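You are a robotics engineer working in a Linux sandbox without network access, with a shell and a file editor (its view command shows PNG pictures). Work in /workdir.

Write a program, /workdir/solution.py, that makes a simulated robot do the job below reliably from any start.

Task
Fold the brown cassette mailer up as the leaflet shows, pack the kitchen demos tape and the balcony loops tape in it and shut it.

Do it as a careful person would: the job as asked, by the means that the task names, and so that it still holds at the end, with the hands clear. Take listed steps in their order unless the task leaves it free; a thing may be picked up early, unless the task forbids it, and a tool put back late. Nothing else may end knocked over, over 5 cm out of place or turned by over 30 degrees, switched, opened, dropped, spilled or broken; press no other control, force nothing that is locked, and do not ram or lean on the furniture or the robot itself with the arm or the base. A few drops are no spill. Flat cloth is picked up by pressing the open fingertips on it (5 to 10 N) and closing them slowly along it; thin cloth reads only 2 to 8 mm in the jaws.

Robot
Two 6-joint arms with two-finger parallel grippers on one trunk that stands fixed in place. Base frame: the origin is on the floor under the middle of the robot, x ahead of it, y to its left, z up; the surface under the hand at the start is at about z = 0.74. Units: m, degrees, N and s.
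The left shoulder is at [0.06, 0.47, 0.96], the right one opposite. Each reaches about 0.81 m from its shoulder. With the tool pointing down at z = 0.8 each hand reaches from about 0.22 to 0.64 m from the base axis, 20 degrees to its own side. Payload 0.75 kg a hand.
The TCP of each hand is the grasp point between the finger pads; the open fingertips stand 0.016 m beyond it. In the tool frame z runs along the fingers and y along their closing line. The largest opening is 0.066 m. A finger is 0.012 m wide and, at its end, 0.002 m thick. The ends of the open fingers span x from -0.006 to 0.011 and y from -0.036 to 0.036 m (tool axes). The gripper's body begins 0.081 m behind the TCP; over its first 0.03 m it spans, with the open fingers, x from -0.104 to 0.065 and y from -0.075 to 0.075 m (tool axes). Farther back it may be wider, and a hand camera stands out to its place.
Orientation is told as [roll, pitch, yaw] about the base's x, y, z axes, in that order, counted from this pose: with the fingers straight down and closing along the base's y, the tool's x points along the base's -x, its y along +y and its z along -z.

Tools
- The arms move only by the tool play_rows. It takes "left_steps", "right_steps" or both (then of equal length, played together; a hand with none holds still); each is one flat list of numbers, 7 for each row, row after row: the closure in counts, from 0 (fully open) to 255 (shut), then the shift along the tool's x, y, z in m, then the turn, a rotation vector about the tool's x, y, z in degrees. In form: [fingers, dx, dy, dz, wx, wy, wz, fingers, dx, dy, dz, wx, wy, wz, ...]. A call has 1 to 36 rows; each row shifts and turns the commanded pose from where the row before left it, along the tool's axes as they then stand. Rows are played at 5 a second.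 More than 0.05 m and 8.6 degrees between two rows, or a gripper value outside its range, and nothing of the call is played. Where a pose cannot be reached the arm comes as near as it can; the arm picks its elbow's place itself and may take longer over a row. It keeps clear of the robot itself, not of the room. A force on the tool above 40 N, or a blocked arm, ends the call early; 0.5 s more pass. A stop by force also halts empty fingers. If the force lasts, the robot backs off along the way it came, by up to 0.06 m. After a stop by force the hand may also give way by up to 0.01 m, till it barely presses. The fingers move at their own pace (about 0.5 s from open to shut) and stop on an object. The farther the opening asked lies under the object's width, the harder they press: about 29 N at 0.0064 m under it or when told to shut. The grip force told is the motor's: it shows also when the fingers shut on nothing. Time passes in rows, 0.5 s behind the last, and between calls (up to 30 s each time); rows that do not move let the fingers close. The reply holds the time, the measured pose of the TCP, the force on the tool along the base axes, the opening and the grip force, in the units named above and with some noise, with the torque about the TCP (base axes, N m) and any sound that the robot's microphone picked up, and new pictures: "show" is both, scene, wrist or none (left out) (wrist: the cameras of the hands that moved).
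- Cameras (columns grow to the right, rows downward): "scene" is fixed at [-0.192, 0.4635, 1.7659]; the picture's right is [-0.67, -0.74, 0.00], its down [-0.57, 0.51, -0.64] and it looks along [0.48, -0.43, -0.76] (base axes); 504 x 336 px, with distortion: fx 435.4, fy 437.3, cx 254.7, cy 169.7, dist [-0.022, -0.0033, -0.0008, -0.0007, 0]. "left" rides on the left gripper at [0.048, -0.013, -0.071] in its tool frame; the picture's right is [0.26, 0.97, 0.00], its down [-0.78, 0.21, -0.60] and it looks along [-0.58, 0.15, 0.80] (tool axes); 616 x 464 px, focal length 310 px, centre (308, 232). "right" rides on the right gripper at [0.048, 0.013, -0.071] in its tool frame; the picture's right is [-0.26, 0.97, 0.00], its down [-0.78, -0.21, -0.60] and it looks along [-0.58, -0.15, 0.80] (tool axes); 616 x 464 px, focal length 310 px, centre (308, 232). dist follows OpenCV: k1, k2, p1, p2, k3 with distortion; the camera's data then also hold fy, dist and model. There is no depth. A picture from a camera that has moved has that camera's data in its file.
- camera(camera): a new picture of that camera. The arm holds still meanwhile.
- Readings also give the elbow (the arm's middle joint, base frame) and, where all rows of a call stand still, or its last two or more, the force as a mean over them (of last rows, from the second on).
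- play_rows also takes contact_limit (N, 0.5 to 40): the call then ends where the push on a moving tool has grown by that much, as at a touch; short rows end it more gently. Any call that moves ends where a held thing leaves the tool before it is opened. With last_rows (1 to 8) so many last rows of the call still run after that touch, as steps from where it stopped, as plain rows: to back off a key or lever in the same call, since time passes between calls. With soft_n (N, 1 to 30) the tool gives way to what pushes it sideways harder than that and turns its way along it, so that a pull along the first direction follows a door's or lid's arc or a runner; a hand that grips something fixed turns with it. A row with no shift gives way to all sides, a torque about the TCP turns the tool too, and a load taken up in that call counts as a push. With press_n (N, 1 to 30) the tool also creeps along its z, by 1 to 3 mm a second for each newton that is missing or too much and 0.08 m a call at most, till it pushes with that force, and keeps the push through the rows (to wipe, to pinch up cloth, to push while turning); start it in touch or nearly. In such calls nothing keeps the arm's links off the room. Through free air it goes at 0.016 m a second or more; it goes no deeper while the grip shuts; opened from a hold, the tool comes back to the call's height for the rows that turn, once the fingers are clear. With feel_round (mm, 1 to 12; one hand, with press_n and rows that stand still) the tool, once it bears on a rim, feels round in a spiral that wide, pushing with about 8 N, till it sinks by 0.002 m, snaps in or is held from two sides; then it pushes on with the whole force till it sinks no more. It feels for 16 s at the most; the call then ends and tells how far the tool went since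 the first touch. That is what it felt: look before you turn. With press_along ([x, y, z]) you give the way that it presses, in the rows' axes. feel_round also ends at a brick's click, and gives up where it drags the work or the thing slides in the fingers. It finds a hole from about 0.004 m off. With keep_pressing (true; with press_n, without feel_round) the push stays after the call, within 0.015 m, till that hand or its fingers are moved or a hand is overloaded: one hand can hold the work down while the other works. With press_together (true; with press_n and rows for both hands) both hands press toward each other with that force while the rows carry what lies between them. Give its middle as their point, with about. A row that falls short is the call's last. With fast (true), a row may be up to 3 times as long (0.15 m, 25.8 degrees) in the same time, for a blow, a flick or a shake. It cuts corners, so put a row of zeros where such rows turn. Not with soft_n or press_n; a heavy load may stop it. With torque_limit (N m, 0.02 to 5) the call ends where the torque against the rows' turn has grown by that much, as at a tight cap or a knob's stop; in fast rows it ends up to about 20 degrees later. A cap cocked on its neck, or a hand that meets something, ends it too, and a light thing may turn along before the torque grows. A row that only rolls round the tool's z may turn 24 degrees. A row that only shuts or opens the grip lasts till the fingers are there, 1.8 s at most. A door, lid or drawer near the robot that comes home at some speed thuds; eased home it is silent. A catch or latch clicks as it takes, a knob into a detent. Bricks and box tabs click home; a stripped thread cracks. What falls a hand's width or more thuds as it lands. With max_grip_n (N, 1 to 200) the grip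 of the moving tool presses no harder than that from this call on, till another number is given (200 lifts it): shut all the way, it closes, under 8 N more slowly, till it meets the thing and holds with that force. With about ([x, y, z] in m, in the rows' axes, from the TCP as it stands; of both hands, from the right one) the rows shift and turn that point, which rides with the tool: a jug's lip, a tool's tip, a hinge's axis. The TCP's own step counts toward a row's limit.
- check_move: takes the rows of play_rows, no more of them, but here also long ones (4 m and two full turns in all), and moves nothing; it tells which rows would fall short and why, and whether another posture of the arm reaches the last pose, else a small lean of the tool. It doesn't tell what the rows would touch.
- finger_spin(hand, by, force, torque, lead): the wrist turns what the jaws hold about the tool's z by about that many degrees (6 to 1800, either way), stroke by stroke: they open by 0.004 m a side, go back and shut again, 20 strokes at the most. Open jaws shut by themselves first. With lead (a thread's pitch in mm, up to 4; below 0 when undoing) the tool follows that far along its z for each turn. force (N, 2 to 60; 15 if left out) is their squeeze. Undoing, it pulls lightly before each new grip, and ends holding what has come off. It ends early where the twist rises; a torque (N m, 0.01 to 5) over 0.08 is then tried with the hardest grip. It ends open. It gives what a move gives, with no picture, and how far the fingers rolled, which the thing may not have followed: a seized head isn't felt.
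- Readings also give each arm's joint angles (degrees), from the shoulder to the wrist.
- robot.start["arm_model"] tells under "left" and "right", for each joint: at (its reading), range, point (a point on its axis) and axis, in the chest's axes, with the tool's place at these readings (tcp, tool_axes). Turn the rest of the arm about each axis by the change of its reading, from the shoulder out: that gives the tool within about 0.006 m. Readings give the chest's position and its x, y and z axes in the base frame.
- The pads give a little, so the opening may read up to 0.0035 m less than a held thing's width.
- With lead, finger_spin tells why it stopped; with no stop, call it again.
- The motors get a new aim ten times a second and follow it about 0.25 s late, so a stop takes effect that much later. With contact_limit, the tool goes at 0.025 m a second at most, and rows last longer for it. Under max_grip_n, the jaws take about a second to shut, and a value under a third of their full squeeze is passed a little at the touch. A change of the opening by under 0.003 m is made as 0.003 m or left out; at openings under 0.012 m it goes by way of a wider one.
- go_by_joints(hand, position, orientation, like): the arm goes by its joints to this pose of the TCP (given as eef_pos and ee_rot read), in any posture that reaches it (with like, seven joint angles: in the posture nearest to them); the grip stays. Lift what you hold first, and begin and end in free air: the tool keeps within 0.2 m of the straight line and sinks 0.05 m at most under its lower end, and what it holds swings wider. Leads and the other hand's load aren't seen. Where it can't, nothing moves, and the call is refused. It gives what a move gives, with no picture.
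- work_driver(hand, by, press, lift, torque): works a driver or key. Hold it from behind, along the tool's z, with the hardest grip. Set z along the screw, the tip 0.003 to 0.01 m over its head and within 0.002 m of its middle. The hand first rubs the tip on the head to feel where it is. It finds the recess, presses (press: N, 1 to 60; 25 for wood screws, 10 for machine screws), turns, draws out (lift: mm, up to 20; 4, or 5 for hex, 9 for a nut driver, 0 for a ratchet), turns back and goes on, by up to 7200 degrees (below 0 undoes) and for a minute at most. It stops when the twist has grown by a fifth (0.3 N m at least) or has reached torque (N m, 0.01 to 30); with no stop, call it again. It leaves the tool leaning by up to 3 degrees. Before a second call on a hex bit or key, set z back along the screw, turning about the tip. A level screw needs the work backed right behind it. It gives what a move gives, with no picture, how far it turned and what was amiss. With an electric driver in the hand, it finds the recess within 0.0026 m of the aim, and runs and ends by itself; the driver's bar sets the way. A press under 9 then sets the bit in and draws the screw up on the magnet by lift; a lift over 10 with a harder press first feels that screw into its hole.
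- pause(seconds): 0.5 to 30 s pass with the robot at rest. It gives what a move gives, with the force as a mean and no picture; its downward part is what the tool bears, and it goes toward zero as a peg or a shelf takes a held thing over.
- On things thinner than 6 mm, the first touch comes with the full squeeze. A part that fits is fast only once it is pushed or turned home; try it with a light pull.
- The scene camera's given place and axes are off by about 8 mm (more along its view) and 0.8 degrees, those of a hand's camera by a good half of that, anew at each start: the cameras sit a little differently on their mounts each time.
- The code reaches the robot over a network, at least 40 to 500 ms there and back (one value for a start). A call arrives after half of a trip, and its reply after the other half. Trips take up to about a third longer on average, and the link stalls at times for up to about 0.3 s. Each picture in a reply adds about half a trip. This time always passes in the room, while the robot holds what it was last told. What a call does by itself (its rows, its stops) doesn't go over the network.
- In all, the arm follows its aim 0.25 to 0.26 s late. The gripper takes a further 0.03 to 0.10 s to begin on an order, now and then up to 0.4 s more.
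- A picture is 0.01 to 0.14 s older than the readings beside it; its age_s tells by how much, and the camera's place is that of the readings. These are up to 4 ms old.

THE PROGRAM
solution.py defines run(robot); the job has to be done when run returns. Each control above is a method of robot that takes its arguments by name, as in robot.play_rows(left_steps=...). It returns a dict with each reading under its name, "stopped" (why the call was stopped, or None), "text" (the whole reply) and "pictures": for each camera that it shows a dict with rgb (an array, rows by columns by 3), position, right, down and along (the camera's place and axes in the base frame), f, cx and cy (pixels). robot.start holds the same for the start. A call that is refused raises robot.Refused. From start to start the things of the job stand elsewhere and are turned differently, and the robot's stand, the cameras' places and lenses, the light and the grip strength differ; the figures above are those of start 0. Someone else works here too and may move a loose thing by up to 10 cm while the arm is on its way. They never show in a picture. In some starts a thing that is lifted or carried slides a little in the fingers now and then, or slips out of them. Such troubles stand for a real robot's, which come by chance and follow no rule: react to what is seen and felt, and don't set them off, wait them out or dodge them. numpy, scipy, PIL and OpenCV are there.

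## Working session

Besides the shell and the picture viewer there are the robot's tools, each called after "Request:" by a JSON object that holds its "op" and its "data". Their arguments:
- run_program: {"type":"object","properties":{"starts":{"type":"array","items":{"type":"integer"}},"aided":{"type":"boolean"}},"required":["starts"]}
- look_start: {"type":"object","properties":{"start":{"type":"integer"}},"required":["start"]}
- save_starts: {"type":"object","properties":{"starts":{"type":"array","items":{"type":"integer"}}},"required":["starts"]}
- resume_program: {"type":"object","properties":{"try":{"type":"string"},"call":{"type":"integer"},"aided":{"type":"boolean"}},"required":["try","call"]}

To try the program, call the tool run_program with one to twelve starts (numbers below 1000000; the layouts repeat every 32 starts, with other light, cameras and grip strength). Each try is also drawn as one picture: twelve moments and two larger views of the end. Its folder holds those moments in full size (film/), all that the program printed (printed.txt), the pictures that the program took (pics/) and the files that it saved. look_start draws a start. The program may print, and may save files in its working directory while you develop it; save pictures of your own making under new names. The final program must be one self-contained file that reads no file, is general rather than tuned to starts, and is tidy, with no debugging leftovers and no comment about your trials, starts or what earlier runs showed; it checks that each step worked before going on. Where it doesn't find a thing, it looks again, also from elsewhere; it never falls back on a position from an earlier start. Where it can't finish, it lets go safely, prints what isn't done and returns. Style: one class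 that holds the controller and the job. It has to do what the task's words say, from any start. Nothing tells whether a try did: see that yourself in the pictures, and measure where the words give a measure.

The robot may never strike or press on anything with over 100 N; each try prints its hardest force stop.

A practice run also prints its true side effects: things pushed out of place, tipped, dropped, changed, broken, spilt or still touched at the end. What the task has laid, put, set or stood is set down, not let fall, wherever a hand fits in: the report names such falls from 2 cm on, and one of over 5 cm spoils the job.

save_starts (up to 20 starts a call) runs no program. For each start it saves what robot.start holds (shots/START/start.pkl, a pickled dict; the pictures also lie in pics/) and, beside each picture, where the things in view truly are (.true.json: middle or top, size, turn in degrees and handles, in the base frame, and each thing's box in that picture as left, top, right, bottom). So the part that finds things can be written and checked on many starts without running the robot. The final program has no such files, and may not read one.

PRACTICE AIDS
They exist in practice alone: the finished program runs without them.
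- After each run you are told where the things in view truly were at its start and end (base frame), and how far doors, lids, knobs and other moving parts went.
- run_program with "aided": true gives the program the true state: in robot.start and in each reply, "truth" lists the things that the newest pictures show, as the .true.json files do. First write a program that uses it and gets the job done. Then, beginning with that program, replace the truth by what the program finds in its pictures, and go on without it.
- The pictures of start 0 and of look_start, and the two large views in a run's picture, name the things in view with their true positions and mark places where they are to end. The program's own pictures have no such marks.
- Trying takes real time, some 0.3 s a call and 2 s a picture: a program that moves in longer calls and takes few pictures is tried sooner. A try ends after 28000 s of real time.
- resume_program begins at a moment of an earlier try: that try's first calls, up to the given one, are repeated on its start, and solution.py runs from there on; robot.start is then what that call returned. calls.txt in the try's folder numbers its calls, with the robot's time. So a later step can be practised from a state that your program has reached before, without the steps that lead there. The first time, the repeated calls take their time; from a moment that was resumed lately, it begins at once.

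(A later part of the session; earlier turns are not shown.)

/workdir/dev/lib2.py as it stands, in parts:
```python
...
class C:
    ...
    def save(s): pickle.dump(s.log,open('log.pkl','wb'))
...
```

```bash
cd /workdir; cat dev/lib2.py; cat dev/e18.py; cat mk.sh; cat dev/ts.py
```

```text
import numpy as np, cv2, pickle, json
from scipy.spatial.transform import Rotation as Rot
np.set_printoptions(precision=2,suppress=True,linewidth=200)
R0=np.diag([-1.,1,-1])
def rpy(r,p,y): return Rot.from_euler('xyz',[r,p,y],degrees=True).as_matrix()@R0
def mk(p,R=np.eye(3)):
    T=np.eye(4);T[:3,:3]=R;T[:3,3]=p;return T
inv=np.linalg.inv
def rv(v): return cv2.Rodrigues(np.asarray(v,float))[0]
def vr(R): return Rot.from_matrix(R).as_rotvec()
def Rx(a): return rv([np.radians(a),0,0])
def Ry(a): return rv([0,np.radians(a),0])
def Rz(a): return rv([0,0,np.radians(a)])
LIM=np.radians([[-175,175],[-104,70],[2,178],[-175,175],[-105,126],[-175,175]])
class Arm:
    def __init__(s,h):
        s.h=h;s.sg=1 if h=='left' else -1
        y=.47*s.sg
        s.P=np.array([[.06,y,.912],[.06,y,.96],[.1196,y,1.26],[.1196,y,1.46],[.1196,y,1.56],[.1196,y,1.6647]])
        s.A=np.array([[0,0,-s.sg],[0,1,0],[0,1,0],[0,0,-s.sg],[0,1,0],[0,0,-s.sg]],float)
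        s.T0=mk([.1196,y,1.7598]);s.bias=np.zeros(6);s.fric=np.zeros(6);s.dq=np.zeros(6);s.dir=np.zeros(6);s.tool=np.eye(4);s.fix=np.eye(4);s.push=np.zeros(6)
    def true(s,q): return s.fix@s.fk(q+s.dq)@s.tool@TIP
    def solve(s,T,q):
        q=s.ik(inv(s.fix)@T@inv(s.tool@TIP),q+s.dq);return None if q is None else q-s.dq
    def chain(s,q):
        T=np.eye(4);out=[]
        for p,a,x in zip(s.P,s.A,q):
            R=rv(a*x);T=T@mk(p-R@p,R);out.append(T)
        return out
    def fk(s,q): return s.chain(q)[-1]@s.T0
    def jac(s,q):
        c=s.chain(q);t=(c[-1]@s.T0)[:3,3];J=np.zeros((6,6))
        for j in range(6):
            a=c[j][:3,:3]@s.A[j];p=c[j][:3,:3]@s.P[j]+c[j][:3,3];J[:3,j]=np.cross(a,t-p);J[3:,j]=a
        return J
    def ik(s,T,near):
        w=T[:3,3]-.1998*T[:3,2]-s.P[1];az=np.arctan2(w[1],w[0]);r=np.hypot(w[0],w[1]);d=np.linalg.norm(w)
        l1=np.hypot(.0596,.3);b=np.arctan2(.0596,.3);l2=.3
        c=(d*d-l1*l1-l2*l2)/(2*l1*l2)
        if abs(c)>1: return None
        e=np.arccos(c);q2=np.arctan2(r,w[2])-np.arctan2(l2*np.sin(e),l1+l2*c)-b;q3=e+b
        M=(rv([0,0,az])@rv([0,q2+q3,0])).T@T[:3,:3]
        best=None
        for sg in(1,-1):
            q5=np.arctan2(sg*np.hypot(M[0,2],M[1,2]),M[2,2]);q4=np.arctan2(sg*M[1,2],sg*M[0,2]);q6=np.arctan2(sg*M[2,1],-sg*M[2,0])
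            q=np.array([-s.sg*az,q2,q3,-s.sg*q4,q5,-s.sg*q6])
            q[[3,5]]=near[[3,5]]+(q[[3,5]]-near[[3,5]]+np.pi)%(2*np.pi)-np.pi
            if best is None or abs(q-near).sum()<abs(best-near).sum(): best=q
        return best
    def grav(s,q):
        c=s.chain(q);pts=[c[1]@np.r_[s.P[2],1],c[3]@np.r_[s.P[4],1],c[5]@np.r_[s.T0[:3,3]-[0,0,.1],1]]
        out=[]
        for j in range(6):
            ax=c[j][:3,:3]@s.A[j];p=(c[j]@np.r_[s.P[j],1])[:3]
            out.append(sum(m*np.cross(x[:3]-p,[0,0,-9.8])@ax for m,x,k in zip((.7,.7,.9),pts,(1,2,5)) if j<=k))
        return np.array(out)
    def offset(s,q,d):
        g=s.grav(q)
        t=s.jac(q).T@s.push;k=np.ones(6);k[1:3]=.3+.7*np.clip(abs(1-t[1:3]/g[1:3]),0,1)
        return np.radians(-SAG*g+k*d*(FR+FRG*abs(g))+GIVE*t)+s.bias+d*s.fric
    def margin(s,q): return -99 if q is None else np.degrees(np.minimum(q-LIM[:,0],LIM[:,1]-q).min())
def lerp(A,B,t): return mk(A[:3,3]+t*(B[:3,3]-A[:3,3]),A[:3,:3]@rv(t*vr(A[:3,:3].T@B[:3,:3])))

SAG=np.array([0,.16,.07,.5,.1,0]);FR=np.array([.14,.6,.4,.08,.22,.2]);FRG=np.array([0,.04,0,0,0,0])
GIVE=np.array([.43,.2,.2,.6,.3,1.]);TIP=mk([.0036,0,.016])
def cnt(w): return float(np.clip(255*(1-w/.066),0,255))
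KEYS={'clock','stopped','text','pictures','truth','chest position','chest axes'}|{h+'_'+k for h in('left','right') for k in('eef_pos','ee_rot','wrist_force','moment','width','grasp_force','joint angles','elbow')}
class C:
    def __init__(s,robot):
        s.r=robot; s.o=robot.start; s.arm={h:Arm(h) for h in('left','right')}
        s.cmd={h:s.meas(h) for h in s.arm}; s.g={'left':0,'right':0}; s.log=[];s.n=0;s.ang={};s.ang0={};s.B=np.eye(4)
        for h,a in s.arm.items(): a.qd=s.q(h)
    def meas(s,h): return mk(s.o[h+'_eef_pos'],rpy(*s.o[h+'_ee_rot']))
    def q(s,h): return s.arm[h].ik(s.meas(h),np.radians(np.delete(s.o[h+'_joint angles'],2)))
    def tip(s,h): return inv(s.B)@s.arm[h].true(s.q(h))
    def goal(s,h): return inv(s.B)@s.arm[h].true(s.arm[h].qd)
    def sync(s,h,T=None):
        if T is None: T=s.meas(h)
        e=Rot.from_matrix(T[:3,:3]@R0).as_euler('xyz',degrees=True)
        s.n+=1;s.o=s.r.go_by_joints(hand=h,position=[float(x) for x in T[:3,3]],orientation=[float(x) for x in e],like=s.o[h+'_joint angles']);s.cmd[h]=T
        s.arm[h].qd=s.q(h);s.rec()
    def jump(s,h,T,flip=False):
        a=s.arm[h];c=[]
        for q4 in(-2,0,2):
            for q5 in(-1,1):
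                q=a.solve(s.B@T,np.array([0,.5,2,q4,q5,0]))
                if q is None: raise RuntimeError('far')
                q[[3,5]]=(q[[3,5]]+np.pi)%(2*np.pi)-np.pi
                if (q[4]<0)==flip: c.append(q)
        s.joints(h,c[0])
    def joints(s,h,q):
        a=s.arm[h];a.dir=np.sign(q-a.qd);a.qd=q;T=a.fk(q+a.offset(q,a.dir))
        e=Rot.from_matrix(T[:3,:3]@R0).as_euler('xyz',degrees=True)
        s.n+=1;s.o=s.r.go_by_joints(hand=h,position=[float(x) for x in T[:3,3]],orientation=[float(x) for x in e],like=[float(x) for x in np.insert(np.degrees(q),2,0)]);s.cmd[h]=T;s.rec()
    def rec(s,tag=''):
        s.log.append(dict(tag=tag,n=s.n,B=s.B,ang=dict(s.ang),cams={h:a.true(s.q(h))@inv(TIP)@inv(a.CT) for h,a in s.arm.items() if hasattr(a,'CT')},tips={h:a.true(s.q(h)) for h,a in s.arm.items()},o=s.o,cmd=dict(s.cmd),qd={h:a.qd for h,a in s.arm.items()}))
    def play(s,paths,show='none',**kw):
        """paths: hand -> list of (tip pose in the box frame, grip)"""
        rows={}
        for h,path in paths.items():
            a=s.arm[h];out=[];T=s.cmd[h]
            for N,g in path:
                q=a.solve(s.B@N,a.qd)
                if a.margin(q)<0: raise RuntimeError(f'{h} cannot reach {N[:3,3]} {q}')
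                a.dir=np.clip(a.dir+(q-a.qd)/np.radians(.08),-1,1);a.qd=q
                N=a.fk(q+a.offset(q,a.dir));D=inv(T)@N;out.append([g,*D[:3,3],*np.degrees(vr(D[:3,:3]))]);T=N
            rows[h+'_steps']=out;s.cmd[h]=T;s.g[h]=g
        n=len(out)
        for i in range(0,n,36):
            s.n+=1;s.o=s.r.play_rows(show=show if i+36>=n else 'none',**{k:[float(x) for r in v[i:i+36] for x in r] for k,v in rows.items()},**kw)
            for k in s.o:
                if k not in KEYS and 'joints allow' not in k and 'mean force' not in k and 'so far' not in k: print('NOTE',s.n,k,s.o[k])
            if any('out of reach' in k for k in s.o): raise RuntimeError('clipped')
            if s.o['stopped']:
                for h,a in s.arm.items():
                    if h in paths: s.cmd[h]=s.meas(h);a.qd=s.q(h)
                break
        s.rec()
    def line(s,A,Bs,v=.025,w=6,n=None):
        out=[]
        for B in Bs:
            D=inv(A)@B;k=n or max(1,int(np.ceil(np.linalg.norm(D[:3,3])/v)),int(np.ceil(np.degrees(np.linalg.norm(vr(D[:3,:3])))/w)))
            out+=[lerp(A,B,(i+1)/k) for i in range(k)];A=B
        return out
    def go(s,show='none',v=0.025,w=6,hold=0,g={},kw={},ang={},**t):
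        s.ang0=dict(s.ang);s.ang={**s.ang,**ang}
        P={h:s.line(s.goal(h),T if isinstance(T,list) else [T],v,w) for h,T in t.items()};n=max(map(len,P.values()))+hold
        s.play({h:[(p[min(i,len(p)-1)],g.get(h,s.g[h])) for i in range(n)] for h,p in P.items()},show,**kw)
    def press(s,h,F,side=0):
        a=s.arm[h];T=a.true(a.qd);F=np.array([0,0,-F]) if np.isscalar(F) else s.B[:3,:3]@F
        a.push=np.r_[F,np.cross(T[:3,:3]@[.0036,side*.034,.016],F)]
    def settle(s,*hs,tol=.001,n=4):
        for it in range(n):
            todo={}
            for h in hs:
                a=s.arm[h];G=s.goal(h);e=a.qd-s.q(h)
                if np.linalg.norm((G-s.tip(h))[:3,3])>tol:
                    same=np.sign(e)*a.dir>.9
                    a.bias+=np.where(same,.8,.4)*e
                    a.dir=np.where(abs(e)>np.radians(.1),np.sign(e),a.dir)
                    todo[h]=[(G,s.g[h])]*2
            if not todo: break
            s.play(todo)
    def show(s,h,tag=''):
        T=s.tip(h);G=s.goal(h)
        print(tag,h[0],'tip',(T[:3,3]*1000).round(1),'e',((T-G)[:3,3]*1000).round(1),np.degrees(vr(T[:3,:3]@G[:3,:3].T)).round(1),'F',s.o[h+'_wrist_force'],'w',s.o[h+'_width'],s.o[h+'_grasp_force'])
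    def truth(s,tag=''):
        out=[]
        for t in s.o.get('truth',[]):
            if t['name']=='brown cassette mailer': out.insert(0,f"{t['centre']} {t['yaw']+90} {t['tilt']}")
            elif 'now' in t and abs(t['now'])>1: out.append(f"{''.join(w[0] for w in t['name'].split()[3:])}={t['now']:.0f}")
        print(s.n,tag,'T',' '.join(out))
    def mark(s,name):
        print('MARK',name,s.n);pickle.dump({k:v for k,v in s.__dict__.items() if k not in('r','o','log','arm')}|dict(arm={h:a.__dict__ for h,a in s.arm.items()}),open(name+'.pkl','wb'))
    def load(s,f):
        d=pickle.load(open('/workdir/runs/'+f+'.pkl','rb'))
        for h,a in d.pop('arm').items(): s.arm[h].__dict__.update(a)
        s.__dict__.update(d)
    def preset(s,st):
        cal=pickle.load(open('/workdir/dev/cal2.pkl','rb'))[st];s.B=cal['B']
        for h,a in s.arm.items(): a.__dict__.update(cal[h])
    def pic(s,cam='scene',tag=''):
        s.n+=1;o=s.r.camera(camera=cam);s.o={**s.o,**o};s.rec(tag);s.truth(tag)
    def save(s): pickle.dump(s.log,open('log.pkl','wb'))
def P(x,y,z,yaw=0,tx=0,ty=0):
    """tip pose; mm; the hand leans toward +x by tx and toward +y by ty degrees"""
    return mk(np.array([x,y,z])/1000,rv(np.radians([-ty,tx,0]))@Rz(yaw)@R0)
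def fing(T,w,side):
    """pose of the hand whose finger's inner tip edge (side +-1) is at T"""
    return T@mk([0,-side*(w/2+.001),0])
def low(T,w,z):
    """shift T up or down so that the lowest fingertip corner is at z mm"""
    m=T[2,3]-abs(T[2,0])*.00485-abs(T[2,1])*(w/2+.001)
    return mk([0,0,z/1000-m])@T
def up(T,d): return mk([0,0,d/1000])@T
def sind(a): return np.sin(np.radians(a))
def cosd(a): return np.cos(np.radians(a))
MOCK=False
def G(panel,ang,x,y,psi,flip=1,dz=0):
    z=np.array([cosd(psi),sind(psi),0]);yy=np.array([0,0,flip*1.])
    return frames(ang)[panel]@mk(np.array([x,y,1.5+dz])/1000,np.c_[np.cross(yy,z),yy,z])
NAMES={'front wall':'front','back wall':'back','lid':'lid','tuck flap':'flap',**{f'{s} {n}':k+s[0].upper() for s in('left','right') for n,k in(('front ear','fear'),('back ear','bear'),('outer wall','outer'),('wall top','top'),('inner wall','inner'),('lid wing','wing'))}}
def see(c,cam='scene',tag=''):
    if MOCK: return
    c.pic(cam,tag)
    for t in c.o.get('truth',[]):
        n=t['name'][22:]
        if t['name']=='brown cassette mailer': c.B=mk([*t['centre'][:2],.74],Rz(t['yaw']+90))
        elif n in NAMES: c.ang[NAMES[n]]=t['now']
def pinch(c,h,edge,out,yaw,S,N,L,rest,top,name,tilt=-1.7,leave=True):
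    """edge: point on the free edge when flat (mm); out: unit direction from the hinge to it; L: panel length"""
    out=np.array([*out,0.]);d=64-L*cosd(rest);A=np.array([*edge,0.])-out*(L+d);ax=np.cross(out,[0,0,1]);side=-np.sign(P(0,0,0,yaw)[:3,1]@out)
    def Lp(a,z,w=.066): return fing(mk((A+[0,0,z])/1000,rv(np.radians(a)*ax)@Rz(yaw)@R0),w,side)
    def zs():
        if MOCK: return
        w=c.o[h+'_width'];T=c.tip(h);print('A',(T@[0,side*(w/2+.001),0,1])[:3]*1000,'B',(T@[0,-side*(w/2+.001),0,1])[:3]*1000,c.o[h+'_wrist_force'],w,c.o[h+'_grasp_force'])
    if np.linalg.norm((c.goal(h)-Lp(tilt,6))[:3,3])>.05: c.go(**{h:Lp(tilt,60)},g={h:0})
    c.go(**{h:Lp(tilt,6)},hold=1);c.settle(h)
    c.go(**{h:Lp(tilt,2.5)},v=.002)
    c.press(h,N,side);c.go(**{h:c.goal(h)},hold=1)
    lift=L*sind(rest)
    def aw(t):
        x,z=d+L*cosd(t),L*sind(t);r=np.hypot(x,z);return np.degrees(np.arctan2(z,x)-np.arcsin(.6*lift/r)),r/1000
    a1,w1=aw(top)
    c.go(**{h:c.goal(h)},g={h:cnt(w1-.004)},hold=2,kw=dict(max_grip_n=S));zs()
    c.go(**{h:[Lp(a,2.5,.064+(w1-.064)*(a/a1)**2) for a in np.linspace(2,a1,int(a1/4)+1)]},ang={name:top},hold=1);zs()
    c.press(h,0);r=max(rest,.6*(top-14))
    c.go(**{h:Lp(a1,5,w1)})
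    c.go(**{h:Lp(a1,5,.066)@mk([0,-side*.002,0])},g={h:0},hold=1,kw=dict(max_grip_n=200),ang={name:r})
    c.go(**{h:c.goal(h)@mk([0,0,-.03])})
def drag(c,h,x,y,yaw,B1,N=14):
    B0=c.B;D=lambda z:P(x,y,z,yaw)
    c.go(**{h:D(50)},g={h:0});c.go(**{h:D(6)},hold=1);c.settle(h);c.go(**{h:D(2.5)},v=.002);c.press(h,N);c.go(**{h:D(2.5)},hold=1)
    c.go(**{h:inv(B0)@B1@D(2.5)},v=.006,w=2,hold=1);c.show(h);c.press(h,0);c.B=B1;c.go(**{h:[D(8),D(60)]})
def fromlog(c,run,n,g={}):
    l=[l for l in pickle.load(open(f'/workdir/runs/{run}/log.pkl','rb')) if l['n']==n][-1]
    c.n=n;c.B=l['B'];c.ang=l['ang'];c.cmd=l['cmd'];c.g.update(g)
    for h,a in c.arm.items(): a.qd=l['qd'][h]
def run(robot):
    c=C(robot);c.load('033_start2/h')
    try:
        flap(c,'right',BB(.338,.125,-5));c.go(right=back(c.goal('right'),55));c.pic('right');c.pic();c.mark('a')
    finally: c.save()
#!/bin/bash
cat dev/lib2.py dev/vis1.py dev/geo2.py "$@" > solution.py
python3 dev/mock.py dev/lib2.py dev/vis1.py dev/geo2.py "$@"
import pickle,numpy as np,sys
L=pickle.load(open(f'runs/{sys.argv[1]}/log.pkl','rb'));last=None
lo,hi=(int(sys.argv[2]),int(sys.argv[3])) if len(sys.argv)>2 else (0,9999)
for l in L:
    o=l['o'];T=o.get('truth',[]);b=[t for t in T if t['name']=='brown cassette mailer']
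    s=' '.join([f"{t['centre']} {t['yaw']+90:.0f} t{t['tilt']}" for t in b]+[f"{''.join(w[0] for w in t['name'].split()[3:])}={t['now']:.1f}" for t in T if 'now' in t and abs(t['now'])>1.5])
    if s!=last and lo<=l['n']<=hi: print(l['n'],round(o['clock']),s,*([o['left_wrist_force'],o['right_wrist_force']] if len(sys.argv)>4 else []))
    last=s
```

```bash
cd /workdir; python3 dev/ts.py 035_start2 170 200; ls runs/035_start2 runs/035_start2/pics | head -60; cat dev/vis1.py; cat dev/chk.py; cat dev/mock.py
```

```text
171 675 [0.345, 0.194, 0.742] -5 t0 fw=87.7 lfe=83.0 lbe=74.9 bw=68.7 rfe=83.3 rbe=77.1
172 680 [0.338, 0.134, 0.778] -5 t25 fw=87.7 lfe=83.0 low=24.0 lbe=74.9 bw=68.8 rfe=83.2 rbe=77.1
173 686 [0.339, 0.134, 0.777] -5 t25 fw=87.7 lfe=82.9 low=24.0 lbe=74.9 bw=68.8 rfe=83.2 rbe=77.1
175 692 [0.336, 0.128, 0.741] -6 t0 riw=11.5 fw=88.3 lfe=82.9 rwt=12.3 row=51.3 low=10.7 rbe=77.1 rfe=85.0 lbe=74.9 bw=68.9
176 695 [0.336, 0.128, 0.742] -5 t0 riw=13.2 fw=88.4 rwt=25.7 lfe=82.9 row=90.5 rfe=90.1 rbe=91.8 low=10.6 lbe=74.9 bw=68.8
177 695 [0.336, 0.128, 0.742] -5 t0 riw=13.2 fw=88.4 lfe=82.9 row=90.5 rbe=91.8 low=10.6 lbe=74.9 bw=68.8
178 698 [0.336, 0.128, 0.741] -5 t0 riw=29.8 row=90.4 fw=88.4 lfe=82.9 rbe=99.9 low=10.6 lbe=74.9 bw=68.7
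179 698 [0.336, 0.128, 0.741] -5 t0 riw=29.8 fw=88.4 lfe=82.9 rbe=100.0 low=10.6 lbe=74.9 bw=68.6
180 701 [0.336, 0.128, 0.741] -5 t0 riw=73.7 fw=88.4 rbe=94.7 lfe=82.9 low=10.6 bw=68.3 lbe=74.9
181 701 [0.336, 0.128, 0.741] -5 t0 riw=73.7 fw=88.4 rbe=94.2 lfe=82.9 low=10.6 bw=68.3 lbe=74.9
182 703 [0.336, 0.128, 0.741] -5 t0 riw=93.8 fw=88.3 lfe=82.9 rbe=88.7 low=10.6 bw=68.0 lbe=74.9
183 703 [0.336, 0.128, 0.741] -5 t0 riw=94.0 fw=88.3 lfe=82.9 rbe=88.7 low=10.6 bw=68.0 lbe=74.9
184 705 [0.336, 0.127, 0.741] -6 t0 riw=108.9 fw=88.1 rbe=89.1 lfe=82.9 low=10.6 bw=68.0 lbe=74.9
185 705 [0.336, 0.127, 0.741] -6 t0 riw=109.1 fw=88.1 rbe=89.1 lfe=82.9 low=10.6 bw=68.1 lbe=74.9
186 708 [0.335, 0.126, 0.741] -5 t0 riw=118.6 fw=87.9 rbe=89.4 lfe=82.9 low=10.6 bw=68.2 lbe=74.9
187 708 [0.335, 0.126, 0.741] -5 t0 riw=118.4 fw=87.9 rbe=89.4 lfe=82.9 low=10.6 bw=68.2 lbe=74.9
188 710 [0.335, 0.126, 0.741] -5 t0 riw=117.1 fw=87.9 rbe=89.4 lfe=82.9 low=10.6 bw=68.0 lbe=74.8
189 712 [0.334, 0.124, 0.742] -6 t0 riw=108.9 fw=87.6 rbe=89.1 lfe=82.9 low=10.5 bw=68.1 lbe=74.8
190 712 [0.334, 0.124, 0.742] -6 t0 riw=108.9 row=89.1 rwt=41.1 fw=87.6 rbe=89.1 lfe=82.9 low=10.5 bw=68.1 lbe=74.8
191 714 [0.334, 0.124, 0.742] -6 t0 rwt=37.1 riw=78.2 fw=87.5 row=79.6 lfe=82.9 rbe=84.8 low=10.4 lbe=74.8 bw=68.2
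runs/035_start2:
a.pkl
calls.txt
film
film.png
log.pkl
pics
printed.txt
sR.pkl
solution.py

runs/035_start2/pics:
223_scene.json
223_scene.png
225_scene.json
225_scene.png
227_scene.json
227_scene.png
229_scene.json
229_scene.png
231_scene.json
231_scene.png
233_scene.json
233_scene.png
236_right.json
236_right.png
238_right.json
238_right.png
239_scene.json
239_scene.png
from scipy.ndimage import map_coordinates, gaussian_filter
from scipy.optimize import least_squares
HALF=np.array([(-100,0),(-100.5,4),(-104,8.5),(-110,10.5),(-110,80),(-108.5,80),(-106.5,103),(-92.5,126.8),(-58.5,126.8),(-55.5,122),(-54,126),(-54,141),(-49.5,141),(-49.5,148),(-47,203),(-37,203),(-36,205),(-32,205),(-28,205),(-24,205),(-19,205),(-17,203),(17,203),(19,205),(24,205),(28,205),(32,205),(36,205),(37,203),(47,203),(49.5,148),(49.5,141),(54,141),(54,126),(55.5,122),(58.5,126.8),(92.5,126.8),(106.5,103),(108.5,80),(110,76),
(112.5,72),(113.5,77),(115.5,84),(125.3,97.5),(139.3,109.8),(157,120),(188.3,120),(204,73),(212,72),(212,67.5),(244,67),(254,64),(260.5,56.7),(263.3,47),(263.4,0)])/1000
OUT=np.vstack([HALF,HALF[::-1]*[1,-1]])
def camT(p):
    U,_,V=np.linalg.svd(np.c_[p['right'],p['down'],p['along']]);return mk(p['position'],U@V)
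def proj(p,T,X):
    c=X@T[:3,:3].T+T[:3,3];z=np.maximum(c[...,2],1e-3)
    return np.stack([p['f']*c[...,0]/z+p['cx'],p.get('fy',p['f'])*c[...,1]/z+p['cy']],-1)
def dT(x): return mk(x[3:],rv(x[:3]))
def logT(T): return np.r_[vr(T[:3,:3]),T[:3,3]]
def chroma(rgb):
    im=gaussian_filter(rgb.astype(np.float32),(.7,.7,0));return (im[...,0]-im[...,2])/(im.sum(-1)+10),im.max(-1)
def find_blank(p,C,z=.743):
    res=.004;xs=np.arange(-.1,.8,res);ys=np.arange(-.45,.65,res)
    X=np.stack([*np.meshgrid(xs,ys,indexing='ij'),np.full((len(xs),len(ys)),z)],-1)
    uv=proj(p,inv(C),X).astype(np.float32)-.5
    r,b=chroma(p['rgb']);m=(2*np.clip((r-.09)/.08,0,1)-1)*(b>60)
    M=cv2.remap(m.astype(np.float32),uv[...,0],uv[...,1],cv2.INTER_LINEAR)
    best=(-1e9,);n=75
    for yaw in range(-60,61,3):
        t=np.zeros((2*n+1,2*n+1),np.uint8)
        cv2.fillPoly(t,[np.round(((OUT@Rz(yaw)[:2,:2].T)/res+n)[:,::-1]*8).astype(np.int32)],1,shift=3)
        ring=cv2.dilate(t,np.ones((11,11)))-t;rim=t-cv2.erode(t,np.ones((11,11)))
        S=cv2.matchTemplate(M,(.3*t+.7*rim-1.*ring).astype(np.float32),cv2.TM_CCORR);i,j=np.unravel_index(S.argmax(),S.shape)
        best=max(best,(S[i,j]/(.3*t.sum()+.7*rim.sum()+ring.sum()),xs[i+n],ys[j+n],yaw))
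    return best[0],mk([best[1],best[2],.74],Rz(best[3]))
def samples(half,step=.004):
    P=[];N=[]
    for sg in(1,-1):
        h=half*[1,sg]
        for a,b in zip(h[:-1],h[1:]):
            L=np.linalg.norm(b-a)
            if L<.006: continue
            n=np.array([-(b-a)[1],(b-a)[0]])/L*sg;k=max(1,int(L/step))
            for t in (np.arange(k)+.5)/k: P.append([*(a+t*(b-a)),.003]);N.append([*n,0])
    return np.array(P),np.array(N)
BP,BN=samples(HALF)
def fit_flat(p,T,rngs=(25,14,8,4,3),P=BP,N=BN):
    im=p['rgb'].astype(float);f=gaussian_filter(im[...,0]-im[...,2],.8);br=im.max(-1);T0=T
    for r in rngs:
        c=P@T[:3,:3].T+T[:3,3]
        uv=proj(p,T,P);n=proj(p,T,P+N*1e-4)-uv;t=proj(p,T,P+np.cross([0,0,1],N)*1e-4)-uv
        nn=np.c_[-t[:,1],t[:,0]];nn/=np.linalg.norm(nn,axis=1)[:,None]+1e-12;nn*=np.sign((nn*n).sum(1))[:,None]
        s=np.arange(-r-3,r+3.1,.5);q=uv[:,None]+s[None,:,None]*nn[:,None]-.5
        ok=(c[:,2]>.03)&(q[...,0].min(1)>1)&(q[...,0].max(1)<614)&(q[...,1].min(1)>1)&(q[...,1].max(1)<462)
        v=map_coordinates(f,[q[...,1],q[...,0]],order=1);b=map_coordinates(br,[q[...,1],q[...,0]],order=1)
        g=v[:,:-4]-v[:,4:];ss=s[2:-2];k=g[:,4:-4].argmax(1)+4;i=np.arange(len(k))
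        ok&=(g[i,k]>12)&(b[i,np.minimum(k+12,len(s)-1)]>60)
        den=g[i,k-1]-2*g[i,k]+g[i,k+1];off=ss[k]+.25*np.clip((g[i,k-1]-g[i,k+1])/np.minimum(den,-1e-6),-2,2)
        tg=uv+nn*off[:,None]
        fn=lambda x:np.r_[((proj(p,dT(x)@T,P[ok])-tg[ok])*nn[ok]).sum(1),logT(dT(x)@T@inv(T0))/[.1,.1,.1,.03,.03,.03]]
        res=least_squares(fn,np.zeros(6),loss='cauchy',f_scale=max(.7,r/5),x_scale=[1,1,1,.2,.2,.2]);T=dT(res.x)@T
    return T,res.jac.T@res.jac,(abs(res.fun[:-6])<1).sum(),np.median(abs(res.fun))
"""static feasibility scores for searches"""
import sys,itertools
for f in('lib2','vis1','geo2'): exec(open(f'/workdir/dev/{f}.py').read())
src=open('/workdir/dev/mock.py').read();exec(src[src.index('def cloud'):src.index('class Mock')].replace('+1,4)','+1,9)').replace('/2)+2','/5)+2'))
ARM={h:Arm(h) for h in('left','right')};_hp={}
def hp(h,w):
    k=(h,round(w))
    if k not in _hp:
        a=np.vstack([boxpts(b,16) for b in boxes(h).values()]);f=fingerpts(w)[::1]
        f=f[np.isin(f[:,2],[0,12,28,44,60,76,88])];_hp[k]=[np.c_[p*[.001,.001,-.001],np.ones(len(p))] for p in(a,f)]
    return _hp[k]
def branch(h,T,flip):
    a=ARM[h]
    for q4 in(0,-2,2):
        q=a.solve(T,np.array([0,.5,2,q4,-1.5 if flip else 1.5,0]))
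        if q is None: return None
        q[[3,5]]=(q[[3,5]]+np.pi)%(2*np.pi)-np.pi
        if (q[4]<0)==flip: return q
    q=q.copy();q[3]+=np.pi;q[4]*=-1;q[5]+=np.pi;q[[3,5]]=(q[[3,5]]+np.pi)%(2*np.pi)-np.pi;return q
def score(h,B,path,flip=False,touch=(),other=None,stand=None,geo=True,q=None):
    """path: list of (tip pose in box frame, opening mm, angles[, B]); returns margins (>0 is fine)"""
    a=ARM[h];m={}
    def note(k,v): m[k]=min(m.get(k,1e9),v)
    for i,(T,w,ang,*b) in enumerate(path):
        Bi=b[0] if b else B;T=Bi@T;q1=branch(h,T,flip) if q is None else a.solve(T,q)
        if q1 is None: return {'reach':-50-100*np.linalg.norm(T[:3,3]-.2158*T[:3,2]-a.P[1])}
        q=q1;note('joint%d'%np.minimum(q-LIM[:,0],LIM[:,1]-q).argmin(),a.margin(q)-5);note('stretch',(np.degrees(q[2])-35)/1.5);note('sing',abs(np.degrees(q[4]))-12)
        note('fold',160-np.degrees(q[2]))
        body,fg=[p@T.T for p in hp(h,w)];X=np.vstack([body,fg])
        note('plate',1000*np.maximum(X[:,0]-.172,X[:,2]-.833).min()-13);note('table',1000*(body[:,2].min()-.74)-6);note('ftable',1000*(fg[len(fg)//7:,2].min()-.74)+3)
        if not geo: continue
        F=frames(ang);fa=forearm(a,q)
        for nm,ks in(('touch',touch),('panel',[k for k in CL if k not in touch])):
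            if not ks: continue
            X=np.vstack([CL[k]@(Bi@F[k]).T for k in ks]);ids=np.concatenate([[k]*len(CL[k]) for k in ks])
            for part,d in sdf(h,T,w,X).items():
                if not(part=='finger' and nm=='touch'): note(part+'-'+ids[d.argmin()],d.min()-(2 if part=='finger' else 5))
            note('arm',1000*np.linalg.norm(fa[:,None]-X[None,::5,:3],axis=2).min()-40)
        for nm,X in(('other',other),('stand',stand)):
            if X is not None:
                note(nm,min(d.min() for d in sdf(h,T,w,X).values())-(15 if nm=='other' else 8));note('arm-'+nm,1000*np.linalg.norm(fa[:,None]-X[None,::3,:3],axis=2).min()-45)
    m['q']=q
    return m
def worst(m,n=4): return ', '.join(f'{k} {v:.0f}' for k,v in sorted(((k,v) for k,v in m.items() if k!='q'),key=lambda t:t[1])[:n])
def mn(m): return min(v for k,v in m.items() if k!='q')
def soft(m): return -4*np.log(sum(np.exp(-np.clip(v,-200,200)/4) for k,v in m.items() if k!='q'))
def cloudof(h,T,w): return np.vstack([p@T.T for p in hp(h,w)])
def standpts(ky=-.05):
    sp=np.vstack([boxpts((280,540,-105,28,0,27),20),boxpts((290,530,-90,12,0,80),20)])/1000+[0,ky,.74];return np.c_[sp,np.ones(len(sp))]
def BB(x,y,yaw=0): return mk([x,y,.74],Rz(yaw))
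def search(f,lo,hi,n=150,it=250,seed=0,x0=None):
    r=np.random.default_rng(seed);lo,hi=np.array(lo,float),np.array(hi,float)
    c=[lo+(hi-lo)*r.random(len(lo)) for _ in range(n)]+([np.array(x0,float)] if x0 is not None else []);v=[soft(f(x)) for x in c];x=c[int(np.argmax(v))];b=max(v);sg=.15
    for i in range(it):
        y=np.clip(x+sg*(hi-lo)*r.normal(size=len(lo))*(r.random(len(lo))<.5),lo,hi);s=soft(f(y))
        if s>b: x,b=y,s;sg=min(sg*1.4,.2)
        else: sg=max(sg*.95,.015)
    return x,f(x)
def room(B,ang,ky=-.05):
    F=frames(ang);X=np.vstack([CL[k]@(B@F[k]).T for k in CL])
    return {'leaflet':1000*(.575+.25*(X[:,2]-.74)-X[:,0]).min()+8,'boxplate':1000*(X[:,0].min()-.172)-5,'boxstand':1000*(X[X[:,2]<.83,1].min()-ky-.028)+5}
def merge(**ms): return {a+':'+k:v for a,m in ms.items() for k,v in m.items() if k!='q'}
"""offline check: python3 dev/mock.py <experiment files> ; reach and clearance of each move"""
import sys
for f in sys.argv[1:]: exec(open(f).read())
def cloud(poly):
    p=np.array(poly,np.float32);g=np.stack(np.meshgrid(np.arange(p[:,0].min(),p[:,0].max()+1,4),np.arange(p[:,1].min(),p[:,1].max()+1,4)),-1).reshape(-1,2)
    g=[q for q in g if cv2.pointPolygonTest(p,(float(q[0]),float(q[1])),False)>=0]
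    for a,b in zip(p,np.roll(p,1,0)): g+=[a+(b-a)*t for t in np.linspace(0,1,int(np.linalg.norm(b-a)/2)+2)]
    return np.c_[g,np.full(len(g),1.5),np.full(len(g),1000)]/1000
CL={n:cloud(v[3]) for n,v in PANELS.items()}
def boxes(h):
    cy=-13 if h=='left' else 13
    return dict(rail=(-34,12,-77,77,88,113),cam=(10,59,cy-9,cy+9,82,105),motor=(-46,12,-20,20,113,150),d405=(-114,-45,-23,23,106,152),wrist=(-36,30,-30,30,150,240))
def boxpts(b,step=10):
    g=np.stack(np.meshgrid(*[np.linspace(b[2*i],b[2*i+1],int((b[2*i+1]-b[2*i])/step)+2) for i in range(3)]),-1).reshape(-1,3)
    return g[np.any([np.isclose(g[:,i],b[2*i+k]) for i in range(3) for k in(0,1)],0)]
def sdbox(p,b):
    d=np.maximum(np.array(b[::2])-p,p-np.array(b[1::2]));return np.linalg.norm(np.maximum(d,0),axis=1)+np.minimum(d.max(1),0)
def fingerpts(w):
    return np.array([(x,sg*(w/2+y),s) for s in np.arange(0,89,4.) for x in np.linspace(-4.8-min(.364*s,24),4.8+min(.2*s,13),4) for y in(0,min(2+.43*s,25)) for sg in(1,-1)])
def sdf(h,T,w,X):
    p=(X@inv(T).T)[:,:3]*[1000,1000,-1000];out={k:sdbox(p,b) for k,b in boxes(h).items()}
    s=p[:,2];y=abs(p[:,1])-w/2
    d=np.max([-s,s-88,(-p[:,0]-4.8-.364*s)/1.064,(p[:,0]-4.8-.2*s)/1.02,-p[:,0]-29,p[:,0]-18,-y,(y-2-.43*s)/1.09,y-25],0)
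    out['finger']=d
    return out
def handpts(h,T,w,q,a):
    p=np.vstack([boxpts(b) for b in boxes(h).values()]+[fingerpts(w)])*[.001,.001,-.001]
    X=np.c_[p,np.ones(len(p))]@T.T
    return X
def forearm(a,q):
    c=a.chain(q);e=(c[1]@np.r_[a.P[2],1])[:3];wr=(c[3]@np.r_[a.P[4],1])[:3];return np.array([e+(wr-e)*t for t in np.linspace(0,1,16)])
class Mock:
    Refused=RuntimeError
    def __init__(s): s.start=pickle.load(open('shots/2/start.pkl','rb'))
STAND=[None];FM=[-3.5]
def mplay(s,paths,show='none',**kw):
    n=len(next(iter(paths.values())));a0=dict(s.ang0);a1=s.ang;rep={}
    def note(k,v,i):
        if v<rep.get(k,(1e9,))[0]: rep[k]=(v,i)
    for i in range(n):
        for h,path in paths.items():
            a=s.arm[h];q=a.solve(s.B@path[i][0],a.qd)
            if q is None: print('  UNREACHABLE',h,i,n,(s.B@path[i][0])[:3,3]);continue
            note(h[0]+' joint%d'%np.minimum(q-LIM[:,0],LIM[:,1]-q).argmin(),a.margin(q)-5,i);note(h[0]+' stretch',np.degrees(q[2])-30,i);note(h[0]+' jump',25-np.degrees(abs(q-a.qd)).max(),i);a.qd=q;s.g[h]=path[i][1]
        F=frames({k:a0.get(k,0)+(a1.get(k,0)-a0.get(k,0))*(i+1)/n for k in PANELS})
        st={h:(a.true(a.qd),66*(1-s.g[h]/255)) for h,a in s.arm.items()}
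        pts={h:handpts(h,*st[h],a.qd,a) for h,a in s.arm.items()};fa={h:forearm(a,a.qd) for h,a in s.arm.items()}
        for h,a in s.arm.items():
            o='right' if h=='left' else 'left';T,w=st[h]
            obj={k:CL[k]@(s.B@F[k]).T for k in CL};obj['other']=pts[o]
            y0=s.B[1,3]-.216;sp=np.vstack([boxpts((300,500,-130,0,0,27)),boxpts((315,485,-113,-16,0,80))])/1000+[0,y0 if STAND[0] is None else STAND[0],.74];obj['stand']=np.c_[sp,np.ones(len(sp))]
            for k,X in obj.items():
                for part,d in sdf(h,T,w,X).items(): note(f'{h[0]} {part}-{k}',d.min()-(15 if k=='other' else FM[0] if part=='finger' and k!='stand' else 8),i)
                note(f'{h[0]} arm-{k}',1000*np.linalg.norm(fa[h][:,None]-X[None,::7,:3],axis=2).min()-40,i)
            X=pts[h];note(h[0]+' plate',1000*np.maximum(X[:,0]-.172,X[:,2]-.833).min()-13,i);note(h[0]+' table',1000*(X[:-len(fingerpts(w)),2].min()-.74)-8,i);note(h[0]+' tips-table',1000*(X[-len(fingerpts(w)):,2].min()-.74)+.5,i)
    bad={k:v for k,v in rep.items() if v[0]<0};s.n+=1
    if bad: print(' line',[f.f_lineno for f in [sys._getframe(k) for k in range(2,len(__import__('inspect').stack(0))-1)]],n,'rows:',', '.join(f'{k} {v:.0f}@{i}' for k,(v,i) in bad.items()))
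    s.ang0=dict(s.ang)
def msync(s,h,T=None):
    a=s.arm[h]
    if T is not None: a.qd=a.ik(T,a.qd)
def mjoints(s,h,q):
    a=s.arm[h];q0=a.qd;s.ang0=dict(s.ang);print('  jump',h,np.degrees(q0).round(),np.degrees(q).round())
    sv=a.solve;it=iter([q0+(q-q0)*t for t in np.linspace(0,1,21)[1:]]);a.solve=lambda T,qq:next(it)
    mplay(s,{h:[(np.eye(4),s.g[h])]*20});del a.solve
C.joints=mjoints;C.play=mplay;C.sync=msync;q0=C.q;C.q=lambda s,h:s.arm[h].qd if hasattr(s.arm[h],"qd") else q0(s,h);C.show=C.truth=C.pic=C.mark=C.save=C.settle=lambda *a,**k:None;MOCK=True
run(Mock())
```

View /workdir/start0/pics/000_scene.png

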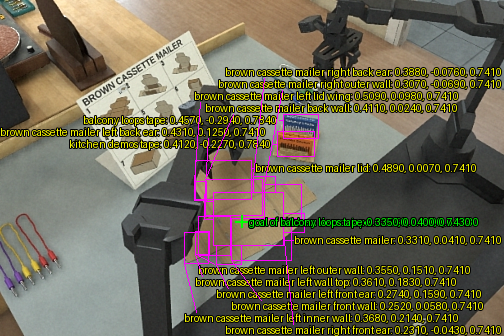

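```bash
cd /workdir; cat mont.py; python3 - <<'E'
from PIL import Image
import glob
fs=sorted(glob.glob('runs/035_start2/pics/*scene.png'))
ims=[Image.open(f).crop((150,150,330,310)).resize((540,480),Image.LANCZOS) for f in fs[:6]]
W=Image.new('RGB',(1620,960))
for i,m in enumerate(ims): W.paste(m,((i%3)*540,(i//3)*480))
W.save('m.png')
E
cat runs/035_start2/printed.txt | cut -c1-220
```

```text
import sys
from PIL import Image, ImageDraw
# mont.py cols scale files...
cols=int(sys.argv[1]); sc=float(sys.argv[2]); fs=sys.argv[3:]
ims=[Image.open(f).convert('RGB') for f in fs]
ims=[i.resize((int(i.width*sc),int(i.height*sc)),Image.LANCZOS) for i in ims]
w=max(i.width for i in ims);h=max(i.height for i in ims)
W=Image.new('RGB',(w*cols,h*((len(ims)+cols-1)//cols)))
d=ImageDraw.Draw(W)
for k,i in enumerate(ims):
    W.paste(i,(w*(k%cols),h*(k//cols))); d.text((w*(k%cols)+3,h*(k//cols)+3),fs[k].split('/')[-1],fill=(255,255,0))
W.save('/workdir/m.png')
172 rolled T [0.338, 0.134, 0.778] -5.0 25 fw=88 lfe=83 low=24 lbe=75 lwt=2 bw=69 rfe=83 liw=1 rbe=77
174 under T [0.339, 0.134, 0.777] -5.0 25 fw=88 lfe=83 low=24 lbe=75 lwt=1 bw=69 rfe=83 rbe=77 liw=1
175 75 T [0.336, 0.128, 0.741] -6.0 0 riw=12 fw=88 lfe=83 rwt=12 row=51 low=11 rbe=77 rfe=85 lbe=75 lwt=1 bw=69 liw=1
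 l tip [-55.2  29.7  24.5] e [-1.9  2.7 -0.5] [-0.1  0.4  0. ] F [-1.2, 5.1, 11.3] w 0.0018 32.6
 r tip [  -4.7 -137.6   82.5] e [1.9 0.6 2. ] [ 0.3  0.3 -0. ] F [-3.2, -6.8, 3.2] w 0.0 25.3
 r tip [ -7.  -79.3  88.1] e [ 5.2 -0.9  2.4] [ 0.3 -0.  -0.7] F [-2.2, -8.6, 1.8] w 0.0497 0.1
177  T [0.336, 0.128, 0.742] -5.0 0 riw=13 fw=88 lfe=83 row=90 rbe=92 low=11 lbe=75 lwt=1 bw=69 liw=1
 r tip [ -6.8 -69.4  53.3] e [ 1.3 -2.9 -3.6] [-0.7  0.  -0.1] F [-3.4, -7.9, 4.3] w 0.0632 0.0
179  T [0.336, 0.128, 0.741] -5.0 0 riw=30 fw=88 lfe=83 rbe=100 low=11 lbe=75 bw=69 lwt=1 liw=1
 r tip [ -5.3 -67.5  31.8] e [-0.7 -2.  -4.6] [-0.6  0.3 -0. ] F [-2.6, -6.8, 3.4] w 0.0606 0.0
181  T [0.336, 0.128, 0.741] -5.0 0 riw=74 fw=88 rbe=94 lfe=83 low=11 bw=68 lbe=75 lwt=1 liw=1
 r tip [ -7.1 -64.8  21.2] e [-2.   0.6 -2.1] [-0.2  0.2 -0. ] F [-3.7, -6.0, 3.1] w 0.0442 0.2
183  T [0.336, 0.128, 0.741] -5.0 0 riw=94 fw=88 lfe=83 rbe=89 low=11 bw=68 lbe=75 lwt=1 liw=1
 r tip [ -7.3 -66.2  19.9] e [-1.8  4.4  8.1] [ 0.6  0.3 -0.4] F [-5.2, -11.7, 12.7] w 0.0294 18.0
185  T [0.336, 0.127, 0.741] -6.0 0 riw=109 fw=88 rbe=89 lfe=83 low=11 bw=68 lbe=75 lwt=1 liw=1
 r tip [ -7.  -71.8  19.3] e [-1.2  8.1 13.8] [ 1.6 -0.3 -0.5] F [0.8, 5.7, 7.6] w 0.0203 28.8
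187  T [0.335, 0.126, 0.741] -5.0 0 riw=118 fw=88 rbe=89 lfe=83 low=11 bw=68 lbe=75 lwt=1 liw=1
 r tip [ -6.9 -72.3  19.3] e [-1.1  7.6 13.8] [ 1.5 -0.3 -0.5] F [-0.6, 3.9, 7.3] w 0.0192 25.4
188 squeezed T [0.335, 0.126, 0.741] -5.0 0 riw=117 fw=88 rbe=89 lfe=83 low=11 bw=68 lbe=75 lwt=1 liw=1
MARK sR 188
190  T [0.334, 0.124, 0.742] -6.0 0 riw=109 row=89 rwt=41 fw=88 rbe=89 lfe=83 low=10 bw=68 lbe=75 lwt=1
NOTE 191 stopped in row 3 (right hand) the held thing left the tool; the commanded pose is now the measured one
192  T [0.334, 0.124, 0.742] -6.0 0 rwt=37 riw=78 fw=88 row=80 lfe=83 rbe=85 low=10 lbe=75 bw=68 lwt=1
193  T [0.334, 0.124, 0.742] -6.0 0 rwt=37 riw=78 fw=88 row=80 lfe=83 rbe=85 low=10 lbe=75 bw=68 lwt=1
MARK a 193
```

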